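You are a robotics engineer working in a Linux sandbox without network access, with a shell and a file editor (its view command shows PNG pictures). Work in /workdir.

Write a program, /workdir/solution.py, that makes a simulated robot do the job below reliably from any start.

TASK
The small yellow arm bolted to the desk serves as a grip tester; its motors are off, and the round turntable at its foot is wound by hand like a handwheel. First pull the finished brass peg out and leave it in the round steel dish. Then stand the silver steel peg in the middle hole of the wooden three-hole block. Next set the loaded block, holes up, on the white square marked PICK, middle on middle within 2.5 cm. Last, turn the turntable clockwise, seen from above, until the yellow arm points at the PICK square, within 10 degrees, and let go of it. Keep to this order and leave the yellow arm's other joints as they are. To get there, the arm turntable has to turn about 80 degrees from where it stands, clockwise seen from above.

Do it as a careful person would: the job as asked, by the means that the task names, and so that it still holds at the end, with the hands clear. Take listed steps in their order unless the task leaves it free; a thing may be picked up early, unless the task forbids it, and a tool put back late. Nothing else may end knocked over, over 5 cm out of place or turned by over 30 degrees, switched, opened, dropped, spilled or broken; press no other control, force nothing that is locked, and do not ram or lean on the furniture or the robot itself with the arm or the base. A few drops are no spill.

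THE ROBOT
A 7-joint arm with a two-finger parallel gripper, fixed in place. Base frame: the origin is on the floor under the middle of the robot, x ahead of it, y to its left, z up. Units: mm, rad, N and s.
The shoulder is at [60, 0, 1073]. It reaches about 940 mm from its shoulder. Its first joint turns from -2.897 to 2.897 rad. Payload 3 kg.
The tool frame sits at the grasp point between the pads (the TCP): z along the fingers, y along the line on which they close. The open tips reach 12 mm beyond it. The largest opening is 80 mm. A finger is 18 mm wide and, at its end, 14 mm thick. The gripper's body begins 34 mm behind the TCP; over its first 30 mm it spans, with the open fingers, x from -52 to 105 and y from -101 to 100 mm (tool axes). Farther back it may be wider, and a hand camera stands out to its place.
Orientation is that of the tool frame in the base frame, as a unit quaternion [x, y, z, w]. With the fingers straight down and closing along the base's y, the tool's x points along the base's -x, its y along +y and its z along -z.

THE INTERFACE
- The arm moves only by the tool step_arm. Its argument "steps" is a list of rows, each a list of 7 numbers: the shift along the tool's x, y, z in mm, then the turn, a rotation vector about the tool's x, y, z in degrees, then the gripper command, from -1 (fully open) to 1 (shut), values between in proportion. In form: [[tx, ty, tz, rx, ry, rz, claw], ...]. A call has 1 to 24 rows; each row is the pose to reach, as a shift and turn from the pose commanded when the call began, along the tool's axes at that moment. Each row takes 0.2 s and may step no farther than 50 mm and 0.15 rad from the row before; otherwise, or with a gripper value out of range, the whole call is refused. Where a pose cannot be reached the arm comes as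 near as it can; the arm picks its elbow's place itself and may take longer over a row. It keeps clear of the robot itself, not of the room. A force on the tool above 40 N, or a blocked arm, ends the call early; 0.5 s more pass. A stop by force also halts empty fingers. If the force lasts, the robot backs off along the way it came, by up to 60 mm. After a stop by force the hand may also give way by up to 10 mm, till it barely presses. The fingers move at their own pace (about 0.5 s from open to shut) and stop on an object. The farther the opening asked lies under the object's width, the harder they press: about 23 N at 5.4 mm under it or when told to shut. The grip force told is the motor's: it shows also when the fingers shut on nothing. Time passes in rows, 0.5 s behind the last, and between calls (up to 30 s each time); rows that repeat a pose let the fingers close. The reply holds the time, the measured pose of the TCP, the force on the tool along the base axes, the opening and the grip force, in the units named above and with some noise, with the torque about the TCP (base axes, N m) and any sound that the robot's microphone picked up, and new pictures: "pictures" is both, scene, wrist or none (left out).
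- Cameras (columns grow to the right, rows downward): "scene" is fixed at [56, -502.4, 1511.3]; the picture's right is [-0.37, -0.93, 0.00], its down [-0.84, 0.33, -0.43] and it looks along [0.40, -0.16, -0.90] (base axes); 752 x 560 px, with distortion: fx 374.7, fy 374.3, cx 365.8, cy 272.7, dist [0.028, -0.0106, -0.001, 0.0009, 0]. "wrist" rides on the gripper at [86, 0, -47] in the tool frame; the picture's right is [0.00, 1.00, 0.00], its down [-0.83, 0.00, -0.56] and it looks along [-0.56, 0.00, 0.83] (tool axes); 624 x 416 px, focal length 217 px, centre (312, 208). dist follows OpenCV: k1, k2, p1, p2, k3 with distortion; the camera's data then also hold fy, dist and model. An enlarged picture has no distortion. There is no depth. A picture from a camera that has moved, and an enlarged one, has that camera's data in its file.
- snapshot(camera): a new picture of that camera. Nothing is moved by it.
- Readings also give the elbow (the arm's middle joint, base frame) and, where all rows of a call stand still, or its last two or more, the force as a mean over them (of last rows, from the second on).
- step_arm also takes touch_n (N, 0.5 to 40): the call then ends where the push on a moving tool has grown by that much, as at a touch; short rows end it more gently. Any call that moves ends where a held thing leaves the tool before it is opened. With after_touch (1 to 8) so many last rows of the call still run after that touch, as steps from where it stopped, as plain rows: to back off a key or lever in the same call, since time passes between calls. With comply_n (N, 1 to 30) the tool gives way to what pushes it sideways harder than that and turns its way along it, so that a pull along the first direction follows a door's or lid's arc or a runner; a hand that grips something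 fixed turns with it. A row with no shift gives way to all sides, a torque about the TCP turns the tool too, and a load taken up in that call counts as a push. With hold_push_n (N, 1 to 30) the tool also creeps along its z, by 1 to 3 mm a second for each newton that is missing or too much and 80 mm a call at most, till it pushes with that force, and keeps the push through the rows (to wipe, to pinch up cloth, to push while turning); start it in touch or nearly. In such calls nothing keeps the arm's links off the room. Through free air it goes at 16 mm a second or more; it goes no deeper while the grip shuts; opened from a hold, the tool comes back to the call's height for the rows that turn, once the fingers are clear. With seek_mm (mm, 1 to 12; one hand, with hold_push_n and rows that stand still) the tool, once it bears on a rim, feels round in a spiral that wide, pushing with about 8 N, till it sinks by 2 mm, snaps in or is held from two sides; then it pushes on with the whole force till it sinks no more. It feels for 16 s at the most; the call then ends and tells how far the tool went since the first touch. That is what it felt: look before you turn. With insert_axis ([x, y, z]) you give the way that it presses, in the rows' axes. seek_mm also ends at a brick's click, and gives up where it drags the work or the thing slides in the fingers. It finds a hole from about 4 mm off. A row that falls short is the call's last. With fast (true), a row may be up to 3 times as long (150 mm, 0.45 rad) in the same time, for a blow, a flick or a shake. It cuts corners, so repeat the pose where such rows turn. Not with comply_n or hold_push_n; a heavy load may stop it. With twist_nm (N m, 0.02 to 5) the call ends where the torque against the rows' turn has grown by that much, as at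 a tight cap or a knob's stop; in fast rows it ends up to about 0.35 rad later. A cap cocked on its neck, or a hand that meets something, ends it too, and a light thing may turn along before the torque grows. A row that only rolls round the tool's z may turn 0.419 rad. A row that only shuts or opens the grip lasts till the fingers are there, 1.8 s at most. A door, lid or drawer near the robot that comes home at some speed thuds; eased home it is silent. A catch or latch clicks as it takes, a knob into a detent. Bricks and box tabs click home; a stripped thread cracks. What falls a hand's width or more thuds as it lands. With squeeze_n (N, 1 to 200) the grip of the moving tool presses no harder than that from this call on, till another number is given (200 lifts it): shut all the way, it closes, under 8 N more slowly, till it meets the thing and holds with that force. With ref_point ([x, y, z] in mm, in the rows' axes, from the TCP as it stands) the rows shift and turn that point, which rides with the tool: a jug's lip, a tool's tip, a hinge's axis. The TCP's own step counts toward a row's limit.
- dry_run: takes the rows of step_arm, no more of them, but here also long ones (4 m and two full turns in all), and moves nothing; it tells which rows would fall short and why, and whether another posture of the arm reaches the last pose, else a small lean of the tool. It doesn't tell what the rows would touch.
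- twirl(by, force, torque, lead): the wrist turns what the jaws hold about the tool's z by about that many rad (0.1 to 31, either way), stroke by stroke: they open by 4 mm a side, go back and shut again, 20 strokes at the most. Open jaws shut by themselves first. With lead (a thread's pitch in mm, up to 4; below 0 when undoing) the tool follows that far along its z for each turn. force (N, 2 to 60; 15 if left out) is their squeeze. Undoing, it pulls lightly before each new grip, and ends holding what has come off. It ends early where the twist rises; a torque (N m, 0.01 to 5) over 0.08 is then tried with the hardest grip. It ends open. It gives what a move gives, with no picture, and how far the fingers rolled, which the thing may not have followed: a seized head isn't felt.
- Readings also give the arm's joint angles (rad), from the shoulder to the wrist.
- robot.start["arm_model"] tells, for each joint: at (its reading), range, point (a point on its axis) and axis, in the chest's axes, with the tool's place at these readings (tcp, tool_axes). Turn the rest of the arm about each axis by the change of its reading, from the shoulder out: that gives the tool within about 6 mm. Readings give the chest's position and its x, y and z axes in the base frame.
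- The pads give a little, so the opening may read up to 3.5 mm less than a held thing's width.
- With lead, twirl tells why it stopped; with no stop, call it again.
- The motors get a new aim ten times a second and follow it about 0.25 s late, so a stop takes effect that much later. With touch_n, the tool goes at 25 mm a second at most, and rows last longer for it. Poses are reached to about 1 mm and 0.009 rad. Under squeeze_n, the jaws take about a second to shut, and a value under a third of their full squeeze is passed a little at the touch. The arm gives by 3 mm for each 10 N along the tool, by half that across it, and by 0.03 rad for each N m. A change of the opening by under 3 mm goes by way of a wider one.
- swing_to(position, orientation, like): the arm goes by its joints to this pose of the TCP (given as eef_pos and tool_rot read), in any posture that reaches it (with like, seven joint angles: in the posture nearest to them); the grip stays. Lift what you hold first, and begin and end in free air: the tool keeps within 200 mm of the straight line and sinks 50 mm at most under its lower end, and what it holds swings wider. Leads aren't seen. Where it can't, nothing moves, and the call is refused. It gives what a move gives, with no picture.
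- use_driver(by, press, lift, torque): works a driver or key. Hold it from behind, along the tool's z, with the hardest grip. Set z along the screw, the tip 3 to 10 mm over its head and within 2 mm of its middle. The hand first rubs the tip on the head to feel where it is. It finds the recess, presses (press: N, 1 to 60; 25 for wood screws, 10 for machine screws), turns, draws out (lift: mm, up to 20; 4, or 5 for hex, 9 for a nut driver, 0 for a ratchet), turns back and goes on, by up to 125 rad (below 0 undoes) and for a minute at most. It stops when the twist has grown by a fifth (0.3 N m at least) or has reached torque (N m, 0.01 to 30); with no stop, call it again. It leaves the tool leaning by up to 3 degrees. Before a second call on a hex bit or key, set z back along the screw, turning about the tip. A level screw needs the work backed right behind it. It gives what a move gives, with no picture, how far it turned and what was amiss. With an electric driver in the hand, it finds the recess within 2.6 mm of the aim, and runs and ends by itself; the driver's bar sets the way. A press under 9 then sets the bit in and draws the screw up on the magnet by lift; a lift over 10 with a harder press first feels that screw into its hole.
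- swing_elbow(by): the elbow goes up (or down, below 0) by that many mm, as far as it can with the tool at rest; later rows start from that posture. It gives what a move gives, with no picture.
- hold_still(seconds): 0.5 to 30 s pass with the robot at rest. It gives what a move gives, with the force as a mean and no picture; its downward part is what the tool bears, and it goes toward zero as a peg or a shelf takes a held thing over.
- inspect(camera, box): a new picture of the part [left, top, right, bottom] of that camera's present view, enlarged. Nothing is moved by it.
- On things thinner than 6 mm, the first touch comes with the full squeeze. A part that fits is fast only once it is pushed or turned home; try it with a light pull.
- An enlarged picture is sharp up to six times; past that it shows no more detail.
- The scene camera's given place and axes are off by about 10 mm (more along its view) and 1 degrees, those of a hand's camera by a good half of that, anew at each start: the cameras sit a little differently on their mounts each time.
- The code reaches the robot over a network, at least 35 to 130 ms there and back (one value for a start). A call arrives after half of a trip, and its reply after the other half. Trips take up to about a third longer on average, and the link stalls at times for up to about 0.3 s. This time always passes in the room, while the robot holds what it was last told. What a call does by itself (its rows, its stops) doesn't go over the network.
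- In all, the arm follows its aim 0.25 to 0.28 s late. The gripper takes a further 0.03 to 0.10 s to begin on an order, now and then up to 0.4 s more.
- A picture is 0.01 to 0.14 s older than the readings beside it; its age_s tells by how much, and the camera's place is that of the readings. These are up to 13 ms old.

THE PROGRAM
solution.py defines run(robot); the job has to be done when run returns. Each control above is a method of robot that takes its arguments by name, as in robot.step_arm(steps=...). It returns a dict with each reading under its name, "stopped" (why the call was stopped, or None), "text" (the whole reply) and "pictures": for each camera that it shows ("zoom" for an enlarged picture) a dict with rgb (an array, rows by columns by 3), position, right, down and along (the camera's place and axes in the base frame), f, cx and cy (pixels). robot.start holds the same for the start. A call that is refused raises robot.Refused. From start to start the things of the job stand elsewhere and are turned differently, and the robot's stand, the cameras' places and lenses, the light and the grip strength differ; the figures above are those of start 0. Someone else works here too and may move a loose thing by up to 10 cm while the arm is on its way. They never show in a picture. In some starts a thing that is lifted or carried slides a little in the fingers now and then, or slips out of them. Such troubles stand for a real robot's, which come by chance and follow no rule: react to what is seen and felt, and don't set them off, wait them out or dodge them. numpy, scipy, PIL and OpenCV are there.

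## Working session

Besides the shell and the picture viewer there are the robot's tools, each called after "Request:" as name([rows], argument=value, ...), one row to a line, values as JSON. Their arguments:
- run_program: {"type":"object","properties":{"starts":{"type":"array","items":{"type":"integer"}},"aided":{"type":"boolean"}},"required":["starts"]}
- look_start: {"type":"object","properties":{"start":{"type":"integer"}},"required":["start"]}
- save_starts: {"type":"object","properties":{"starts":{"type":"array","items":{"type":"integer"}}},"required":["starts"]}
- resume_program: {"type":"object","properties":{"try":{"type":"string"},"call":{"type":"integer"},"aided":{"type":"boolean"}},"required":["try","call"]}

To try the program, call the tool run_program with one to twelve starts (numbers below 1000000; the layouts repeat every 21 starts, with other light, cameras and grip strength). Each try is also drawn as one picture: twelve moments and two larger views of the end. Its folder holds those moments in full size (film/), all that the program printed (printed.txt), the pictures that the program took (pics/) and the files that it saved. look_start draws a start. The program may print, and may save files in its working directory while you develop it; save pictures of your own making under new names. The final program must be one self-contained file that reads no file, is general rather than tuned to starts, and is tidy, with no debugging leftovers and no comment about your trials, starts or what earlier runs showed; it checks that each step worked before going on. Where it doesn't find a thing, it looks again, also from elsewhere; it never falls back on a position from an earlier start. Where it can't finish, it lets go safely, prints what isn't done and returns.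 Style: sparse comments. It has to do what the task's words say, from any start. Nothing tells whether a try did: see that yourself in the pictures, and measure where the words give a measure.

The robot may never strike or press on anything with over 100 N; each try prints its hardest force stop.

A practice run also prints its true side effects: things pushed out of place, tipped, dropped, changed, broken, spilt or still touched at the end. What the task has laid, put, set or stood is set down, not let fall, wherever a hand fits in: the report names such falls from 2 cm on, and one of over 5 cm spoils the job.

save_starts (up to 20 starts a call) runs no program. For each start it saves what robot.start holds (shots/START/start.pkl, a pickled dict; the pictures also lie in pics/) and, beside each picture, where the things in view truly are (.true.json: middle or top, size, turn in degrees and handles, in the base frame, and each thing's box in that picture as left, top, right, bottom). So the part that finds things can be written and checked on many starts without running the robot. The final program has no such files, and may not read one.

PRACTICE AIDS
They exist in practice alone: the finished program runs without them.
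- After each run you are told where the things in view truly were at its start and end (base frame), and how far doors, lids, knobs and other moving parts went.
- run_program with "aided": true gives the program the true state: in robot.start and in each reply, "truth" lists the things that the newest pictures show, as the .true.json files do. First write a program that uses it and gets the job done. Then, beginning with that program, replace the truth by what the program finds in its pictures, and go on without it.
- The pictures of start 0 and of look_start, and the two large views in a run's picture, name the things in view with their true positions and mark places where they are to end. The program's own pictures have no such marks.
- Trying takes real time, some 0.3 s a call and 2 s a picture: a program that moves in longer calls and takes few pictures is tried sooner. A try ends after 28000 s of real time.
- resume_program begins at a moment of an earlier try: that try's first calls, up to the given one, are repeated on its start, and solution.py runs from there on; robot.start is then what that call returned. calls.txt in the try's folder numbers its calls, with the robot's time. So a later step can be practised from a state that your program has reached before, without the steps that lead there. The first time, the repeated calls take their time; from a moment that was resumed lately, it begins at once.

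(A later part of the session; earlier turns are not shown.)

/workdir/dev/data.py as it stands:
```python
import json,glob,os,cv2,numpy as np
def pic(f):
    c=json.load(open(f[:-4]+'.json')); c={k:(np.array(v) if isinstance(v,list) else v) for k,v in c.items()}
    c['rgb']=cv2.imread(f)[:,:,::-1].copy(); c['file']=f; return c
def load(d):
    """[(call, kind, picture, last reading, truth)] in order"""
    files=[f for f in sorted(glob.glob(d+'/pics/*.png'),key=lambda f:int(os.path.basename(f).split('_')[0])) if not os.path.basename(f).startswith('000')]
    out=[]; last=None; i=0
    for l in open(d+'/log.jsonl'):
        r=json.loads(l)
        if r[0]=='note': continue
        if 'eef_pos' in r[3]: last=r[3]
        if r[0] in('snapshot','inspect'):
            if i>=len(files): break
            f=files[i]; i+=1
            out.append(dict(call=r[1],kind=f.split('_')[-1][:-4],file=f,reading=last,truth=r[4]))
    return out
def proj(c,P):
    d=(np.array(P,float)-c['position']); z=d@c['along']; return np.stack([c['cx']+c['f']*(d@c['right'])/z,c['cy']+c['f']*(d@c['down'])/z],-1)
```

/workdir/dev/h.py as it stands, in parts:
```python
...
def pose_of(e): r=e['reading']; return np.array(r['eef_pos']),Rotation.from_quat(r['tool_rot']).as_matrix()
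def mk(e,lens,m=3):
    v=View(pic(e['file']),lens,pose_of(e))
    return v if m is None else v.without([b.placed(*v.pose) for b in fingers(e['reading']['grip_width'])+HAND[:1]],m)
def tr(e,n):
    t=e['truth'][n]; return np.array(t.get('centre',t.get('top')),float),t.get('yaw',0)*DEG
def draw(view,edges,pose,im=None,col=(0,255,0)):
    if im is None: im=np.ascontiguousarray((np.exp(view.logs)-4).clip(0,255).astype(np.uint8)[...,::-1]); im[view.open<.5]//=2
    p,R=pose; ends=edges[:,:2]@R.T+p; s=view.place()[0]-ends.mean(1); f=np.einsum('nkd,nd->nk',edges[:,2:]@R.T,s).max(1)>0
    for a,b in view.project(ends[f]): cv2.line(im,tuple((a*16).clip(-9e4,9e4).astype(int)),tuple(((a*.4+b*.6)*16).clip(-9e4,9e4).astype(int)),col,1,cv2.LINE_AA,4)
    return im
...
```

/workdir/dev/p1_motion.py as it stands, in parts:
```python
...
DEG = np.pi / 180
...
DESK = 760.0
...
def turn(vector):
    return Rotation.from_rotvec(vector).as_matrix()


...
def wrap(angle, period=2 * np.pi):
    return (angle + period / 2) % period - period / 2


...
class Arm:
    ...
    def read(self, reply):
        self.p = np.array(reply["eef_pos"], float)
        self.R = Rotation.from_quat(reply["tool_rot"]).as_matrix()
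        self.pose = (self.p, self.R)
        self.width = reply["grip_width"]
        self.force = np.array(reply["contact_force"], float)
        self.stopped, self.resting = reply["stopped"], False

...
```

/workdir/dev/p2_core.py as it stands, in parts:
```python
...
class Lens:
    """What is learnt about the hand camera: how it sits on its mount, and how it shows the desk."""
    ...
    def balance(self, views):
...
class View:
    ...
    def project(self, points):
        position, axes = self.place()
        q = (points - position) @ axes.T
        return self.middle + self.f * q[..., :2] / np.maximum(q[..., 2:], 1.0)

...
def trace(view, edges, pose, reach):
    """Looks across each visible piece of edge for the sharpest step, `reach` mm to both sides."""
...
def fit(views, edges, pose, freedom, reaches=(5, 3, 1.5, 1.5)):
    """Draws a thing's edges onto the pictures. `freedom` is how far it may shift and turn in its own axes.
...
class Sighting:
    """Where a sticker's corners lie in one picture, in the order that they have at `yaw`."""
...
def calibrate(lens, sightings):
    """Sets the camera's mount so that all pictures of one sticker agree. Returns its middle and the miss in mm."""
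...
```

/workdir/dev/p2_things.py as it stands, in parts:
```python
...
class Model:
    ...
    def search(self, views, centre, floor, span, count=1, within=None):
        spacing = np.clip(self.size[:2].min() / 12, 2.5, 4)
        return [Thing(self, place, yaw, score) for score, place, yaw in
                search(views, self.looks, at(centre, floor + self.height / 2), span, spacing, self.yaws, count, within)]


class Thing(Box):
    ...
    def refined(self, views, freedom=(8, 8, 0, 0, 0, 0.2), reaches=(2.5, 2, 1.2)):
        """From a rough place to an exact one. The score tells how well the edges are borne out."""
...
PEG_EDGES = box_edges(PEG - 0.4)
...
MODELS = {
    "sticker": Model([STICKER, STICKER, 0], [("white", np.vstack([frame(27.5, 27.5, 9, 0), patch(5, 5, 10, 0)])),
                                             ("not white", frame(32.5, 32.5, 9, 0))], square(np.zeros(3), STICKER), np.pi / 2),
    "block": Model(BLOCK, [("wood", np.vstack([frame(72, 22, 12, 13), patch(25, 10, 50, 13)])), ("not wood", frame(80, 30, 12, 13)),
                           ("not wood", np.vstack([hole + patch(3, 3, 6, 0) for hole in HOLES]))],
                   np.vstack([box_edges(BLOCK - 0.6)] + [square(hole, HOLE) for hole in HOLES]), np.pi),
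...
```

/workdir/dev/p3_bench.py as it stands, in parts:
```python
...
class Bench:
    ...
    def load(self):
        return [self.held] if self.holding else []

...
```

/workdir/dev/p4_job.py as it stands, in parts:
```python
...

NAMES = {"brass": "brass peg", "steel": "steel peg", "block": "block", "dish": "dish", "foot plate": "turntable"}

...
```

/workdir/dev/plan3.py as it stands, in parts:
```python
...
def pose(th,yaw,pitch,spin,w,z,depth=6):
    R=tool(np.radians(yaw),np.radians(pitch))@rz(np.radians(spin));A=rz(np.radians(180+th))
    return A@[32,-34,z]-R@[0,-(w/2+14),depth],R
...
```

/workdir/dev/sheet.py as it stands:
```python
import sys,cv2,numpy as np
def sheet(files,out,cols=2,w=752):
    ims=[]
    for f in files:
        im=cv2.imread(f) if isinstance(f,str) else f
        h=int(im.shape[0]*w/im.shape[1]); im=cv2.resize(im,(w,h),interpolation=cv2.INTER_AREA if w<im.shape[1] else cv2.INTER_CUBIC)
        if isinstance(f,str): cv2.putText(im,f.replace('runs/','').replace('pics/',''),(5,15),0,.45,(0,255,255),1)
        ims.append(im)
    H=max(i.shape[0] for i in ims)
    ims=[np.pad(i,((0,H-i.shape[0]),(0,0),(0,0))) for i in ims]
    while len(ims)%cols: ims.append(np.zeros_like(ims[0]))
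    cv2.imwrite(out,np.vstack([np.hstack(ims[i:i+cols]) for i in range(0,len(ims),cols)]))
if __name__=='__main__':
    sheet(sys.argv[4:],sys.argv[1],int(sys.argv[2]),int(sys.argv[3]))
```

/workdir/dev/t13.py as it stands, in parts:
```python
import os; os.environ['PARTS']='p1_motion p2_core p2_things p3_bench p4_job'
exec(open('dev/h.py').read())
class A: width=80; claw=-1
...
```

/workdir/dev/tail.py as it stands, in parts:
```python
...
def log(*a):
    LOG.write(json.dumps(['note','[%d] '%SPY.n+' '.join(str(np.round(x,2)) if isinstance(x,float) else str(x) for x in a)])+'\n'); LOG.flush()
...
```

View /tmp/a.png

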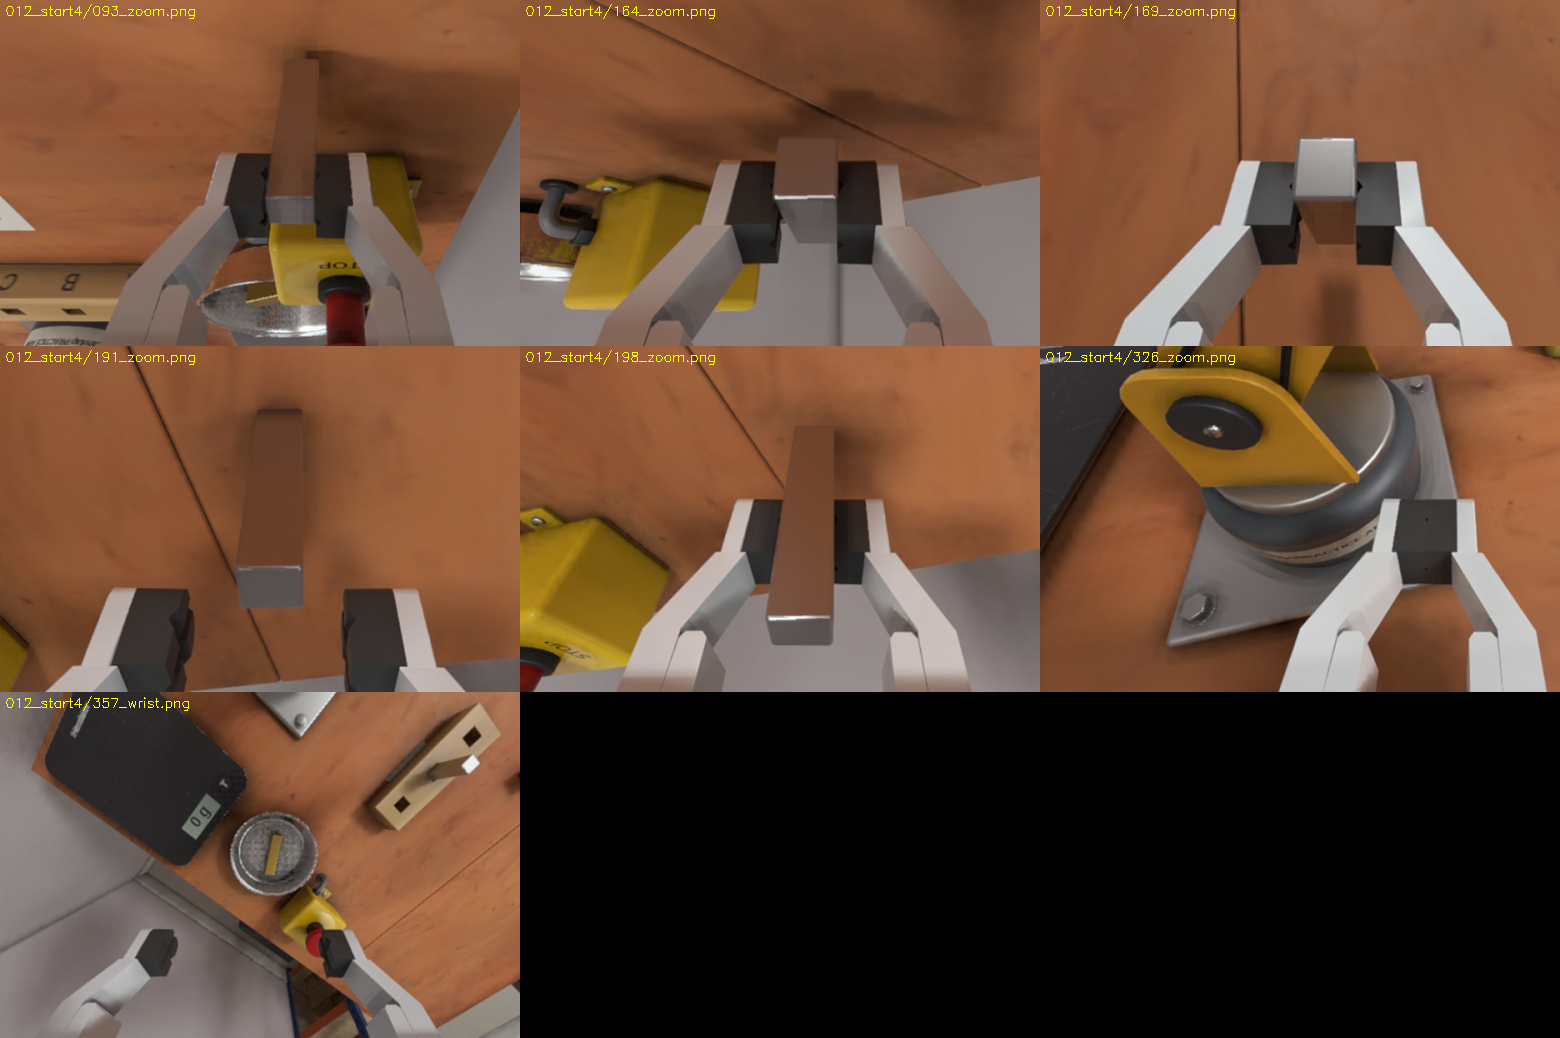

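```bash
cd /workdir; cat >> dev/h.py <<'E'
def prep2(d):
    """for runs of the real job"""
    L=load(d); lens=Lens(); W=[e for e in L if e['kind']=='wrist']; K=tr(L[-1],'pick sticker')[0]
    notes=[json.loads(l)[1] for l in open(d+'/log.jsonl') if l.startswith('["note')]
    ends=[int(n[1:n.index(']')]) for n in notes if '] stock' in n]
    wide=[e for e in W if e['call']<=ends[0]][-3:]
    views=[mk(e,lens,None) for e in wide]; lens.balance(views); S=[]
    for e in L:
        if e['kind']=='zoom' and wide[0]['call']<e['call']<=ends[1]:
            z=mk(e,lens,6); b=MODELS['sticker'].search([z],K,DESK,24)[0].refined([z],(10,10,20,.1,.1,.2)); S.append(Sighting(z,b,0.)); st,miss=calibrate(lens,S)
    return L,lens,views,st,ends
E
cat > dev/mkheld.py <<'E'
exec(open('dev/h.py').read())
import pickle
out=pickle.load(open('/tmp/held.pkl','rb')) if os.path.exists('/tmp/held.pkl') else {}
for d in sys.argv[1:]:
    L,lens,views,st,_=prep2(d)
    notes=[json.loads(l)[1] for l in open(d+'/log.jsonl') if l.startswith('["note')]
    calls={int(n[1:n.index(']')]) for n in notes if '  held' in n}
    for e in L:
        if e['call'] in calls and e['kind']=='zoom' and e['reading']['grip_width']<20:
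            p,R=pose_of(e); n=min(('brass peg','steel peg'),key=lambda n:np.linalg.norm(p-tr(e,n)[0])); t=e['truth'][n]
            c=(tr(e,n)[0]-p)@R; tilt=t['tilt']*DEG
            # the peg's axis lies in the tool's x-z plane
            best=min((abs(np.arccos(abs((R@turn([0,a,0]))[2,2]))-min(tilt,np.pi-tilt))+.02*abs(wrap(a-np.arctan2(c[0],c[2]),np.pi)),a) for a in np.arange(-90,90,.5)*DEG)[1]
            out[e['file']]=dict(e=e,mount=lens.mount,offset=lens.offset,desk=lens.desk,name=n,centre=c*[1,0,1],pitch=best)
pickle.dump(out,open('/tmp/held.pkl','wb')); print(len(out))
E
python3 dev/mkheld.py runs/011_start1 runs/012_*
cat > dev/t15.py <<'E'
exec(open('dev/h.py').read())
import pickle
H=pickle.load(open('/tmp/held.pkl','rb'))
def view_of(h):
    lens=Lens(); lens.mount,lens.offset,lens.desk=h['mount'],h['offset'],h['desk']; return mk(h['e'],lens,None)
if __name__=='__main__':
  ims=[]
  for f,h in H.items():
    v=view_of(h); p,R=v.pose; Rp=R@turn([0,h['pitch'],0]); pose,s=fit([v],PEG_EDGES,(p+R@h['centre'],Rp),(.7,.7,.7,0,.01,0),(1.5,1.2))
    t=trace(v,PEG_EDGES,pose,1.2); miss=((v.project(t['middle']@pose[1].T+pose[0])*t['across']).sum(1)-t['level'])/t['unit']
    print(f[5:],h['name'][:5],h['centre'],round(h['pitch']/DEG),'d',(pose[0]-p)@R-h['centre'],round(s,2),len(miss),'rms %.2f'%np.sqrt(np.mean(miss**2)))
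    if h['name'][0]=='s':
        im=draw(v,PEG_EDGES,pose); ims.append(im[40:330,230:440] if 0 else im)
  sheet(ims[:12],'/tmp/a.png',4,400)
E
python3 dev/t15.py
```

```text
31
011_start1/pics/054_zoom.png brass [10.48 -0.   16.37] 36 d [-0.57 -0.19 -0.12] 1.0 14 rms 0.42
011_start1/pics/059_zoom.png brass [10.02  0.   16.07] 36 d [-0.43  0.11  0.62] 1.0 14 rms 0.44
011_start1/pics/093_zoom.png steel [ 0.42  0.   15.1 ] 0 d [-0.07  0.37  0.61] 1.0 23 rms 0.51
011_start1/pics/098_zoom.png steel [-0.28  0.   15.6 ] 0 d [0.49 0.25 0.04] 1.0 23 rms 0.64
011_start1/pics/104_zoom.png steel [ 0.62 -0.   15.2 ] 0 d [ 0.12  0.22 -0.26] 1.0 23 rms 0.41
011_start1/pics/110_zoom.png steel [ 0.27 -0.   15.2 ] 0 d [ 0.12 -0.02  0.25] 1.0 23 rms 0.49
012_start4/pics/054_zoom.png brass [11.1  -0.   17.77] 36 d [0.01 0.26 0.94] 1.0 14 rms 0.24
012_start4/pics/059_zoom.png brass [11.57 -0.   17.74] 36 d [-0.63 -0.08  0.24] 1.0 14 rms 0.25
012_start4/pics/093_zoom.png steel [-0.34  0.   27.5 ] -1 d [ 1.6   0.55 -0.91] 0.83 23 rms 1.01
012_start4/pics/164_zoom.png steel [-14.74  -0.    14.64] -72 d [ 0.07 -0.29  0.06] 1.0 23 rms 0.57
012_start4/pics/169_zoom.png steel [-14.66  -0.    13.73] -72 d [-0.76 -0.07  0.32] 1.0 23 rms 0.50
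012_start4/pics/175_zoom.png steel [-14.76  -0.    13.91] -72 d [-0.51 -0.12  0.19] 1.0 23 rms 0.49
012_start4/pics/198_zoom.png steel [6.77 0.   7.9 ] 1 d [-0.31  0.36  0.53] 1.0 23 rms 0.38
012_start4/pics/234_zoom.png steel [-15.02  -0.    13.04] -72 d [ 0.18 -0.17  0.54] 1.0 23 rms 0.59
012_start4/pics/239_zoom.png steel [-15.41   0.    13.2 ] -72 d [-0.29 -0.02  0.02] 0.96 23 rms 0.62
012_start4/pics/262_zoom.png steel [ 0.3  0.  13.1] 0 d [-1.16 -0.06  1.08] 0.98 23 rms 0.51
012_start4/pics/268_zoom.png steel [-0.5 -0.  13.9] 0 d [ 0.24 -0.01 -0.1 ] 1.0 23 rms 0.43
012_start4/pics/273_zoom.png steel [-0.2  0.  13. ] 0 d [0.62 0.35 0.47] 0.96 23 rms 0.45
012_start4/pics/278_zoom.png steel [-0.38 -0.   13.6 ] 0 d [0.36 0.22 0.01] 0.96 23 rms 0.42
012_start5/pics/054_zoom.png brass [11.07 -0.   15.81] 36 d [-0.2   0.08  0.2 ] 1.0 14 rms 0.52
012_start5/pics/059_zoom.png brass [10.98 -0.   16.29] 36 d [-1.04 -0.06  0.41] 1.0 14 rms 0.33
012_start5/pics/092_zoom.png steel [-1.18 -0.   14.1 ] 0 d [ 0.06 -0.07  0.54] 0.83 23 rms 1.05
012_start5/pics/097_zoom.png steel [-0.62 -0.   14.39] -4 d [ 0.17 -0.19  0.32] 1.0 23 rms 0.49
012_start5/pics/102_zoom.png steel [-0.7  -0.   13.88] -4 d [0.54 0.03 0.67] 1.0 23 rms 0.65
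012_start5/pics/111_zoom.png steel [-0.83 -0.   14.18] -4 d [0.64 0.06 0.39] 1.0 23 rms 0.55
012_start8/pics/057_zoom.png brass [ 7.88  0.   17.96] 30 d [ 0.71 -0.07  0.33] 1.0 14 rms 0.44
012_start8/pics/062_zoom.png brass [ 8.04 -0.   17.98] 30 d [-0.5  -0.18  0.55] 1.0 14 rms 0.19
012_start8/pics/069_zoom.png brass [ 7.58 -0.   18.45] 30 d [0.02 0.09 0.3 ] 1.0 14 rms 0.29
012_start8/pics/103_zoom.png steel [-1.77 -0.   15.1 ] 0 d [-0.65  0.18  0.37] 1.0 23 rms 0.33
012_start8/pics/108_zoom.png steel [-1.04  0.   15.07] -4 d [ 0.39  0.14 -0.12] 1.0 23 rms 0.54
012_start8/pics/113_zoom.png steel [-1.47 -0.   14.56] -4 d [0.83 0.39 0.5 ] 1.0 23 rms 0.49/workdir/dev/mkheld.py:13: RuntimeWarning: invalid value encountered in arccos
  best=min((abs(np.arccos(abs((R@turn([0,a,0]))[2,2]))-min(tilt,np.pi-tilt))+.02*abs(wrap(a-np.arctan2(c[0],c[2]),np.pi)),a) for a in np.arange(-90,90,.5)*DEG)[1]
```

```bash
cd /workdir; ls; ls dev; wc -l dev/p*.py; cat dev/p1_motion.py
```

```text
__pycache__
dev
pics
runs
shots
solution.py
start0
a.png
b.png
base0.py
build.sh
data.py
exp1.py
h.py
layouts.py
mkheld.py
notes.py
o1.txt
o2.txt
old
p1_motion.py
p2_core.py
p2_things.py
p3_aided.py
p3_bench.py
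p4_job.py
panda.py
plan2.py
plan3.py
plan_tt.py
sheet.py
sheet0.png
sheet1.png
sheet2.png
sheet3.png
show.py
spy.py
t1.py
t10.py
t11.py
t12.py
t13.py
t14.py
t15.py
t2.py
t3.py
t4.py
t5.py
t6.py
t7.py
t8.py
t9.py
tail.py
trace.py
tri.py
  258 dev/p1_motion.py
  301 dev/p2_core.py
  123 dev/p2_things.py
  172 dev/p3_aided.py
  313 dev/p3_bench.py
  362 dev/p4_job.py
   35 dev/panda.py
   56 dev/plan2.py
   30 dev/plan3.py
   51 dev/plan_tt.py
 1701 total
"""Brass peg into the dish, steel peg into the block, block onto PICK, yellow arm turned to PICK."""
import copy
import itertools

import cv2
import numpy as np
from scipy import ndimage
from scipy.optimize import least_squares
from scipy.spatial.transform import Rotation

DEG = np.pi / 180
UP = np.array([0.0, 0.0, 1.0])
SHOULDER = np.array([60.0, 0.0, 1073.0])

# Sizes in mm.
DESK = 760.0
PEG = np.array([14.0, 14.0, 60.0])
BLOCK = np.array([150.0, 50.0, 26.0])
HOLE, HOLE_PITCH, HOLE_DEPTH = 16.0, 50.0, 20.0
BLOCK_TOP = DESK + BLOCK[2]
DISH_RADIUS, DISH_RIM, DISH_FLOOR = 59.0, DESK + 34, DESK + 11
KNOB_RADIUS, KNOB_TOP = 21.0, DESK + 83
STICKER = 60.0


class Retry(Exception):
    """The step in hand did not work; look again and start it over."""


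class GiveUp(Exception):
    """The job cannot be finished."""


# ---------------------------------------------------------------- geometry

def turn(vector):
    return Rotation.from_rotvec(vector).as_matrix()


def turn_of(matrix):
    return Rotation.from_matrix(matrix).as_rotvec()


def rz(angle):
    c, s = np.cos(angle), np.sin(angle)
    return np.array([[c, -s, 0], [s, c, 0], [0, 0, 1]])


def wrap(angle, period=2 * np.pi):
    return (angle + period / 2) % period - period / 2


def azimuth(vector):
    return np.arctan2(vector[1], vector[0])


def at(point, z):
    return np.array([point[0], point[1], z], float)


def apart(a, b):
    return np.hypot(a[0] - b[0], a[1] - b[1])


def tool(heading, lean=0.0):
    """Fingers down, the camera looking toward `heading`, the fingers leaning that way by `lean`."""
    return rz(heading) @ turn([0, -lean, 0]) @ np.diag([-1.0, 1.0, -1.0])


def tilt_and_heading(p, R):
    """Splits an orientation; the heading is unwrapped into the range of the last joint."""
    axis = np.cross(-UP, R[:, 2])
    sine = np.linalg.norm(axis)
    tilt = axis * np.arctan2(sine, -R[2, 2]) / max(sine, 1e-9)
    middle = azimuth(p - 207 * R[:, 2] - SHOULDER) + 45 * DEG
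    return tilt, middle + wrap(azimuth(-(turn(-tilt) @ R)[:, 0]) - middle)


def blend(a, b, shares):
    (tilt_a, head_a), (tilt_b, head_b) = tilt_and_heading(*a), tilt_and_heading(*b)
    return [(a[0] + s * (b[0] - a[0]), turn(tilt_a + s * (tilt_b - tilt_a)) @ tool(head_a + s * (head_b - head_a)))
            for s in shares]


def between(a, b, step, turn_step=0.13):
    """Evenly spaced poses after pose a, up to pose b."""
    turns = [R for _, R in blend(a, b, np.linspace(0, 1, 7))]
    swing = 6 * max(np.linalg.norm(turn_of(first.T @ second)) for first, second in zip(turns, turns[1:]))
    count = int(np.ceil(max(np.linalg.norm(b[0] - a[0]) / step, swing / turn_step, 1)))
    return blend(a, b, np.arange(1, count + 1) / count)


def chain(poses, step, turn_step=0.13):
    return [pose for a, b in zip(poses, poses[1:]) for pose in between(a, b, step, turn_step)]


def raised(pose, by):
    return pose[0] + by * UP, pose[1]


def same(a, b):
    return np.linalg.norm(a[0] - b[0]) < 1 and np.abs(a[1] - b[1]).max() < 0.005


def within_reach(p, R):
    flange = p - 207 * R[:, 2]
    inward = SHOULDER - flange
    inward = inward - R[:, 2] * (inward @ R[:, 2])
    stretch = np.linalg.norm(flange + 88 * inward / np.linalg.norm(inward) - SHOULDER)
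    twist = tilt_and_heading(p, R)[1] - azimuth(flange - SHOULDER)
    return 225 < stretch < 706 and -108 * DEG < twist < 198 * DEG


def swing_between(a, b):
    return abs(tilt_and_heading(*a)[1] - tilt_and_heading(*b)[1])


class Box:
    def __init__(self, centre, size, R=np.eye(3)):
        self.centre, self.half, self.R = np.array(centre, float), np.array(size, float) / 2, R

    def distance(self, points):
        q = np.abs((points - self.centre) @ self.R) - self.half
        return np.linalg.norm(np.maximum(q, 0), axis=-1) + np.minimum(q.max(-1), 0)

    def corners(self):
        return np.array(list(itertools.product((-1, 1), repeat=3))) * self.half @ self.R.T + self.centre

    def surface(self, spacing=6.0):
        axes = [np.linspace(-h, h, int(2 * h / spacing) + 2) for h in self.half]
        grid = np.stack(np.meshgrid(*axes), -1).reshape(-1, 3)
        return grid[(np.abs(grid) >= self.half - 1e-6).any(1)] @ self.R.T + self.centre

    def foot(self):
        return self.corners()[:, 2].min()

    def top(self):
        return self.corners()[:, 2].max()

    def grown(self, margin):
        return Box(self.centre, 2 * (self.half + margin), self.R)

    def placed(self, p, R):
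        return Box(p + R @ self.centre, 2 * self.half, R @ self.R)

    def seen_from(self, p, R):
        return Box((self.centre - p) @ R, 2 * self.half, R.T @ self.R)


def ring(centre, radius, z, count=60):
    angles = np.arange(count) * 2 * np.pi / count
    return np.c_[centre[0] + radius * np.cos(angles), centre[1] + radius * np.sin(angles), np.full(count, z)]


HAND = [Box([0, 0, -49], [44, 202, 30]), Box([0, 0, -82], [64, 204, 36]), Box([-36, 0, -64], [32, 36, 52]),
        Box([94, 0, -58], [28, 28, 28], turn([0, -34 * DEG, 0])), Box([60, 0, -80], [76, 12, 14], turn([0, -30 * DEG, 0])),
        Box([0, 0, -130], [90, 180, 60]), Box([0, 0, -225], [110, 110, 130])]


def fingers(opening):
    return [box for side in (-1, 1) for box in (Box([0, side * (opening / 2 + 7), 1], [18, 14, 22]),
                                                Box([0, side * (opening / 2 + 16), -22], [20, 22, 24]))]


def clearance(pose, boxes, points, floor=True):
    """Least distance from boxes that ride on the tool to the points and to the desk."""
    p, R = pose
    near = (points[np.linalg.norm(points - p + 60 * R[:, 2], axis=1) < 240] - p) @ R
    gaps = [box.distance(near).min() for box in boxes if len(near)]
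    if floor:
        gaps += [p[2] + R[2] @ box.centre - np.abs(R[2] @ box.R) @ box.half - DESK for box in boxes]
    return min(gaps, default=np.inf)


# ---------------------------------------------------------------- motion

class Arm:
    def __init__(self, robot):
        self.robot = robot
        self.read(robot.start)
        self.aim = self.pose
        self.claw = -1.0 if self.width > 75 else 1.0

    def read(self, reply):
        self.p = np.array(reply["eef_pos"], float)
        self.R = Rotation.from_quat(reply["tool_rot"]).as_matrix()
        self.pose = (self.p, self.R)
        self.width = reply["grip_width"]
        self.force = np.array(reply["contact_force"], float)
        self.stopped, self.resting = reply["stopped"], False

    def rows(self, poses):
        p0, R0 = self.aim
        return [[float(v) for v in (*((p - p0) @ R0), *turn_of(R0.T @ R) / DEG, self.claw)] for p, R in poses]

    def step(self, poses, **options):
        """Runs the poses; False if the arm was stopped on the way."""
        for first in range(0, len(poses), 20):
            part = poses[first:first + 20]
            self.read(self.robot.step_arm(steps=self.rows(part), **options))
            self.aim = self.pose if self.stopped else part[-1]
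            if self.stopped:
                return False
        return True

    def go(self, *poses, step=45.0, turn_step=0.13):
        """A move through free air."""
        if not self.step(chain([self.aim, *poses], step, turn_step)):
            raise Retry(f"a move was stopped: {self.stopped}")
        p, R = self.aim
        if np.linalg.norm(self.p - p) > 8:
            self.aim = self.pose
            raise Retry("the arm fell short of a pose")
        self.aim = ((p + self.p) / 2, turn(turn_of(self.R @ R.T) / 2) @ R)

    def rest(self):
        self.resting = self.resting or self.step([self.aim])

    def offset(self, pose):
        """The aim that brings the measured pose to `pose`."""
        return self.aim[0] + pose[0] - self.p, pose[1] @ self.R.T @ self.aim[1]

    def settle(self, pose, tolerance=0.4, tries=4):
        for attempt in range(tries):
            if apart(self.p, pose[0]) < tolerance and abs(self.p[2] - pose[0][2]) < 2:
                break
            gain = 1.0 if attempt == 0 else 0.6
            p, R = self.offset(pose)
            self.step(between(self.aim, (self.aim[0] + gain * (p - self.aim[0]), R if attempt == 0 else self.aim[1]), 10))

    def feel(self, shift, force, step=3.0):
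        """Moves by `shift` or until a touch; True on a touch."""
        return not self.step(between(self.aim, (self.aim[0] + shift, self.aim[1]), step), touch_n=force)

    def set_opening(self, opening):
        """Takes effect with the next move."""
        self.claw = float(np.clip(1 - opening / 40, -1, 1))

    def grip(self, opening):
        self.set_opening(opening)
        self.step([self.aim] * 4)

    def can_follow(self, *poses):
        path = chain([self.aim, *poses], 150, 0.6)
        reply = self.robot.dry_run(steps=self.rows(path[-24:]))
        return "would fall short: row" not in reply["text"]

    def swing(self, pose):
        """Goes to the pose by the joints, into the plain elbow-up posture."""
        bearing = azimuth(pose[0] - SHOULDER)
        like = [bearing, 0.0, 0.0, 2.0, 0.0, 1.2, bearing - tilt_and_heading(*pose)[1]]
        try:
            self.read(self.robot.swing_to(position=pose[0].tolist(), like=[float(q) for q in like],
                                          orientation=Rotation.from_matrix(pose[1]).as_quat().tolist()))
            self.aim = self.pose
        except self.robot.Refused:
            self.go(pose)
```

```bash
cd /workdir; cat dev/p2_core.py
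```

```text
# ---------------------------------------------------------------- pictures

CAMERA, CAMERA_TILT = np.array([86.0, 0.0, -47.0]), 34.2 * DEG
CAMERA_AXES = rz(-np.pi / 2) @ turn([0, CAMERA_TILT, 0])

# Hues as log(red / green) and log(green / blue) after white balance, and their spreads.
HUES = {"desk": (0.43, 0.35, 0.11, 0.15), "grey": (0.04, 0.0, 0.12, 0.11), "wood": (0.2, 0.33, 0.075, 0.12),
        "brass": (0.27, 0.78, 0.16, 0.2), "yellow": (0.3, 1.45, 0.2, 0.45), "red": (1.35, -0.05, 0.35, 0.25)}


def looking_at(point, heading, distance, slant):
    """The tool pose whose camera looks at the point, `slant` off the vertical."""
    R = tool(heading, slant - CAMERA_TILT)
    return point - R @ (CAMERA + distance * CAMERA_AXES[2]), R


class Lens:
    """What is learnt about the hand camera: how it sits on its mount, and how it shows the desk."""

    def __init__(self):
        self.mount, self.offset, self.offsets = np.zeros(6), np.zeros(6), []
        self.desk = np.log([180.0, 115.0, 80.0])

    def balance(self, views):
        logs = np.vstack([view.logs.reshape(-1, 3) for view in views])
        red, blue = logs[:, 0] - logs[:, 1], logs[:, 1] - logs[:, 2]
        orange = (red > 0.22) & (red < 0.85) & (blue > 0.12) & (blue < 0.75) & (logs[:, 0] > 4) & (logs[:, 0] < 5.53)
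        if orange.mean() > 0.02:
            self.desk = np.median(logs[orange, 1]) + np.array([np.median(red[orange]), 0, -np.median(blue[orange])])
        for view in views:
            view.maps.clear()


class View:
    """A picture of the hand camera, taken with the tool at `pose`."""

    def __init__(self, picture, lens, pose):
        self.lens, self.pose, self.maps = lens, pose, {}
        self.logs = np.log(np.asarray(picture["rgb"], np.float32) + 4)
        self.open = np.ones(self.logs.shape[:2], np.float32)
        self.f, self.middle = picture["f"], np.array([picture["cx"], picture["cy"]]) - 0.5
        self.position = np.array(picture["position"], float)
        self.axes = np.array([picture[key] for key in ("right", "down", "along")], float)
        lens.offsets.append(np.r_[self.position - pose[0] - pose[1] @ CAMERA, turn_of(self.axes.T @ CAMERA_AXES @ pose[1].T)])

    def cover(self, boxes):
        """The pixels that these boxes fill."""
        mask = np.zeros(self.open.shape, np.uint8)
        position, axes = self.place()
        for corners in (box.corners() for box in boxes):
            if ((corners - position) @ axes[2]).min() > 5:
                pixels = 8 * self.project(corners).clip(-9999, 9999)
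                cv2.fillConvexPoly(mask, cv2.convexHull(pixels.astype(np.int32)), 1, shift=3)
        return mask > 0

    def without(self, boxes, margin=0.0):
        """The same picture less what these boxes hide."""
        view = copy.copy(self)
        view.open = self.open * ~self.cover([box.grown(margin) for box in boxes])
        return view

    def place(self):
        offset, mount = self.lens.offset, self.lens.mount
        axes = self.axes @ turn(offset[3:])
        return self.position - offset[:3] + mount[:3] @ axes, turn(mount[3:]) @ axes

    def project(self, points):
        position, axes = self.place()
        q = (points - position) @ axes.T
        return self.middle + self.f * q[..., :2] / np.maximum(q[..., 2:], 1.0)

    def map(self, kind):
        """How well each pixel answers to a kind of surface, from 0 to 1."""
        if kind not in self.maps:
            logs = self.logs - self.lens.desk
            if kind.startswith("not "):
                fits = 1 - self.map(kind[4:])
            elif kind == "steel":
                fits = self.map("grey") * np.clip(3 * logs[..., 1] + 2.2, 0, 1)
            elif kind == "white":
                fits = self.map("grey") * np.clip(4 * logs[..., 1], 0, 1)
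            else:
                red, blue, red_spread, blue_spread = HUES[kind]
                off = (((logs[..., 0] - logs[..., 1] + HUES["desk"][0] - red) / red_spread) ** 2 +
                       ((logs[..., 1] - logs[..., 2] + HUES["desk"][1] - blue) / blue_spread) ** 2)
                fits = 1 / (1 + (off / 2) ** 3)
            self.maps[kind] = fits.astype(np.float32)
        return self.maps[kind]


def sample(image, pixels):
    flat = np.clip(pixels, -9, 9999).reshape(-1, 2).astype(np.float32)
    rows = np.resize(flat, (len(flat) // 1024 + 1, 1024, 2))
    values = cv2.remap(image, rows, None, cv2.INTER_LINEAR).reshape(-1, *image.shape[2:])
    return values[:len(flat)].reshape(pixels.shape[:-1] + image.shape[2:])


def answers(view, kind, places, offsets):
    """For each place and each offset from it, the answer to `kind` and whether the picture shows that point."""
    position, axes = view.place()
    places, offsets = np.float32((places - position) @ axes.T), np.float32(offsets @ axes.T)
    x, y, z = (places[:, None, k] + offsets[:, k] for k in range(3))
    scale = np.float32(view.f) / np.maximum(z, 1)
    pixels = [(v * scale + np.float32(middle)).clip(-9, 9999) for v, middle in zip((x, y), view.middle)]
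    shown = cv2.remap(view.open, *pixels, cv2.INTER_LINEAR) > 0.99
    return shown * cv2.remap(view.map(kind), *pixels, cv2.INTER_LINEAR), shown


def share(views, kind, cells):
    """For each cell of a grid, the summed answers to `kind` and the number of views that show it."""
    return np.sum([answers(view, kind, cells[:, 0], cells[0] - cells[0, 0]) for view in views], axis=0)


def grid(centre, half_x, half_y, spacing, z=0.0):
    x, y = (np.linspace(-h, h, int(round(2 * h / spacing)) + 1) for h in (half_x, half_y))
    return np.stack(np.meshgrid(x + centre[0], y + centre[1], [z]), -1)[:, :, 0]


def patch(half_x, half_y, spacing, z):
    return grid((0, 0), half_x, half_y, spacing, z).reshape(-1, 3)


def frame(half_x, half_y, spacing, z):
    points = patch(half_x, half_y, spacing, z)
    return points[(np.abs(points[:, :2]) > [half_x - 0.1, half_y - 0.1]).any(1)]


def likeness(views, looks, places, yaw):
    """How well a thing's coloured parts, given as (kind, points), are borne out at these places, and how well they show."""
    total = weight = np.zeros(len(places))
    for view in views:
        sight = view.position - places - looks[0][1].mean(0)
        score, shown = 1.0, np.clip(5 * sight[:, 2] / np.linalg.norm(sight, axis=1) - 1.4, 0, 1)
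        for kind, points in looks:
            fits, seen = (part.mean(1) for part in answers(view, kind, places, points @ rz(yaw).T))
            score, shown = score * fits / np.maximum(seen, 1e-6), np.minimum(shown, seen)
        total, weight = total + score * shown ** 2, weight + shown ** 2
    return total / np.maximum(weight, 0.6 * min(len(views), 2)), weight


def search(views, looks, centre, span, spacing, yaws=(0.0,), count=1, within=None):
    """The likeliest places on the level of `centre`, as (score, place, yaw)."""
    kind, points = looks[0]
    places = grid(centre, span, span, spacing, centre[2])
    keep = within.distance(places) < 0 if within else np.ones(places.shape[:2], bool)
    if keep.sum() > 400:
        total, seen = share(views, kind, places + points[:, 2].mean() * UP)
        keep &= ndimage.gaussian_filter(total / np.maximum(seen, 1), np.ptp(points[:, :2], axis=0).min() / spacing / 3) > 0.25
    places = places[keep][::keep.sum() // 30000 + 1]
    if not len(places):
        return []
    if len(places) > 1000:
        trial = np.max([likeness(views, looks, places, yaw)[0] for yaw in yaws[::len(yaws) // 4 + 1]], axis=0)
        places = places[np.argsort(-trial)[:1000]]
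    scores = np.array([likeness(views, looks, places, yaw)[0] for yaw in yaws])
    found = []
    while len(found) < count and scores.max() > 0.03:
        i, j = np.unravel_index(scores.argmax(), scores.shape)
        found.append((scores[i, j], places[j], yaws[i]))
        scores[:, np.linalg.norm(places - places[j], axis=1) < max(np.ptp(points[:, :2], axis=0).max() / 2, 25)] = 0
    return found


def desk_outline(views, centre):
    """A box round the part of the desk that the pictures show."""
    cells = grid(centre, 700, 700, 5, DESK)
    total, seen = share(views, "desk", cells)
    bare = ndimage.binary_opening(ndimage.binary_closing(total > 0.45 * seen, iterations=2), iterations=3)
    labels, count = ndimage.label(bare)
    if not count:
        return None
    middle, size, angle = cv2.minAreaRect(cells[labels == np.argmax(np.bincount(labels[bare]))][:, :2].astype(np.float32))
    return Box(at(middle, DESK), [size[0] + 20, size[1] + 20, 400], rz(angle * DEG))


def outline(corners, normal=UP, other=None, counts=(3, 8)):
    """Short pieces of edge along a path, each as its ends and the normals of the faces that meet in it."""
    pieces = []
    for a, b in zip(corners, corners[1:]):
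        length = np.linalg.norm(b - a)
        trim = min(1.5 / length, 0.1)
        marks = a + np.linspace(trim, 1 - trim, int(np.clip(length / 12, *counts)) + 1)[:, None] * (b - a)
        pieces += [[start, end, normal, normal if other is None else other] for start, end in zip(marks, marks[1:])]
    return np.array(pieces)


def square(centre, side):
    return outline(centre + side / 2 * np.array([[1, 1, 0], [-1, 1, 0], [-1, -1, 0], [1, -1, 0], [1, 1, 0]]))


def box_edges(size):
    axes, pieces = np.eye(3), []
    for k, i, j in itertools.product(range(3), (-1, 1), (-1, 1)):
        first, second = i * axes[k - 1], j * axes[k - 2]
        pieces.append(outline([(first + second + s * axes[k]) * size / 2 for s in (-1, 1)], first, second))
    return np.vstack(pieces)


def trace(view, edges, pose, reach):
    """Looks across each visible piece of edge for the sharpest step, `reach` mm to both sides."""
    p, R = pose
    ends = edges[:, :2] @ R.T + p
    sight = view.place()[0] - ends.mean(1)
    distance = np.linalg.norm(sight, axis=1)
    a, b = view.project(ends).transpose(1, 0, 2)
    length = np.linalg.norm(b - a, axis=1)
    across = (b - a)[:, ::-1] * [1, -1] / np.maximum(length, 1e-6)[:, None]
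    scale = view.f / -(sight @ view.place()[1][2]).clip(None, -1)
    half = int(np.clip(np.median(scale) * reach, 2, 60)) + 2
    steps = np.arange(-half, half + 0.1, 0.5)
    along = a[:, None] + np.linspace(0, 1, 9)[:, None] * (b - a)[:, None]
    pixels = along[:, None] + steps[:, None, None] * across[:, None, None]
    facing = np.einsum("nkd,nd->nk", edges[:, 2:] @ R.T, sight).max(1) > 0.04 * distance
    shown = facing & (length > 1.5) & (sample(view.open, pixels[:, ::len(steps) // 2]).min((1, 2)) > 0.99)
    profile = sample(view.logs, pixels[shown]).mean(2)
    slope = np.linalg.norm(ndimage.gaussian_filter1d(profile, 2.0, axis=1, order=1, mode="nearest"), axis=2) * 2
    peak = (slope[:, 1:-1] >= slope[:, :-2]) & (slope[:, 1:-1] >= slope[:, 2:])
    best = (peak * np.sqrt(slope[:, 1:-1]) * np.exp(-(steps[1:-1] / half) ** 2)).argmax(1) + 1
    left, top, right = (slope[np.arange(len(best)), best + k] for k in (-1, 0, 1))
    shift = steps[best] + 0.25 * np.clip((right - left) / np.maximum(2 * top - left - right, 1e-9), -1, 1)
    across = across[shown]
    return dict(view=view, middle=edges[shown, :2].mean(1), across=across, weight=np.clip(top / 0.025 - 0.3, 0, 1),
                level=((a + b)[shown] / 2 * across).sum(1) + shift, unit=np.maximum(0.4 * scale[shown], 0.7))


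def fit(views, edges, pose, freedom, reaches=(5, 3, 1.5, 1.5)):
    """Draws a thing's edges onto the pictures. `freedom` is how far it may shift and turn in its own axes.

    Returns the pose and the share of the visible edges that the pictures bear out."""
    freedom = np.array(freedom, float)
    free = freedom > 0

    def moved(values):
        change = np.zeros(6)
        change[free] = values * freedom[free]
        return pose[0] + pose[1] @ change[:3], pose[1] @ turn(change[3:])

    def misses(values):
        p, R = moved(values)
        return np.concatenate([((t["view"].project(t["middle"] @ R.T + p) * t["across"]).sum(1) - t["level"]) / t["unit"]
                               for t in traces])

    values = np.zeros(free.sum())
    for reach in reaches:
        traces = [trace(view, edges, moved(values), reach) for view in views]
        weight = np.concatenate([t["weight"] for t in traces])
        if len(weight) < 6:
            return pose, 0.0
        values = least_squares(lambda v: np.r_[weight * np.arcsinh(misses(v) * 3 / reach), v], values,
                               loss="cauchy", f_scale=1.5, max_nfev=25).x
    return moved(values), float(np.mean(weight * (np.abs(misses(values)) < 1.6)))


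def read_word(view, pose, words=("PICK", "DROP")):
    """Which word stands at one of the sticker's four sides."""
    best = (0.45, None)
    for quarter in range(4):
        strip = grid((0, -22), 24, 6.5, 0.25)[::-1] @ (pose[1] @ rz(quarter * np.pi / 2)).T + pose[0]
        grey = sample(view.logs, view.project(strip))[..., 1]
        ink = (ndimage.grey_closing(grey, 21) - grey > 0.45).astype(np.uint8)
        if cv2.morphologyEx(ink, cv2.MORPH_OPEN, np.ones((3, 3))).mean() < 0.05:
            continue
        for word in words:
            written = cv2.putText(np.zeros((100, 300), np.uint8), word, (10, 80), cv2.FONT_HERSHEY_SIMPLEX, 2.5, 1, 9)
            small = []
            for image in (ink, written):
                x, y, w, h = cv2.boundingRect(cv2.morphologyEx(image, cv2.MORPH_OPEN, np.ones((3, 3))))
                crop = image[y:y + h + 1, x:x + w + 1].astype(np.float32)
                small.append(cv2.GaussianBlur(cv2.resize(crop, (64, 20)), (0, 0), 1.5))
            best = max(best, (cv2.matchTemplate(*small, cv2.TM_CCOEFF_NORMED)[0, 0], word), key=lambda pair: pair[0])
    return best[1]


class Sighting:
    """Where a sticker's corners lie in one picture, in the order that they have at `yaw`."""

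    def __init__(self, view, sticker, yaw):
        quarters = round((yaw - azimuth(sticker.R[:, 0])) / (np.pi / 2))
        self.view, self.sticker = view, Box(sticker.centre, 2 * sticker.half, sticker.R @ rz(quarters * np.pi / 2))
        self.pixels = view.project(patch(STICKER / 2, STICKER / 2, STICKER, 0) @ self.sticker.R.T + sticker.centre)
        self.scale = np.sqrt(200 * np.linalg.norm(sticker.centre - view.position)) / view.f


def calibrate(lens, sightings):
    """Sets the camera's mount so that all pictures of one sticker agree. Returns its middle and the miss in mm."""
    corners = patch(STICKER / 2, STICKER / 2, STICKER, 0)
    start = sightings[0].sticker
    lens.offset = np.median(lens.offsets, axis=0)

    def misses(values):
        lens.mount = values[:6] * [1, 1, 1, DEG, DEG, DEG]
        points = at(values[6:], DESK + 0.2) + values[9] * corners @ rz(values[8]).T
        off = [(s.view.project(points) - s.pixels).ravel() * s.scale for s in sightings]
        return np.r_[np.concatenate(off), 0.15 * values[:6] / [6, 6, 6, 0.7, 0.7, 0.7], 60 * (values[9] - 1)]

    values = least_squares(misses, np.r_[np.zeros(6), start.centre[:2], azimuth(start.R[:, 0]), 1]).x
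    values = least_squares(misses, values, loss="soft_l1", f_scale=0.3).x
    miss = float(np.sqrt(np.mean(misses(values)[:-7] ** 2)))
    return Box(at(values[6:], DESK), 2 * start.half, rz(values[8])), miss
```

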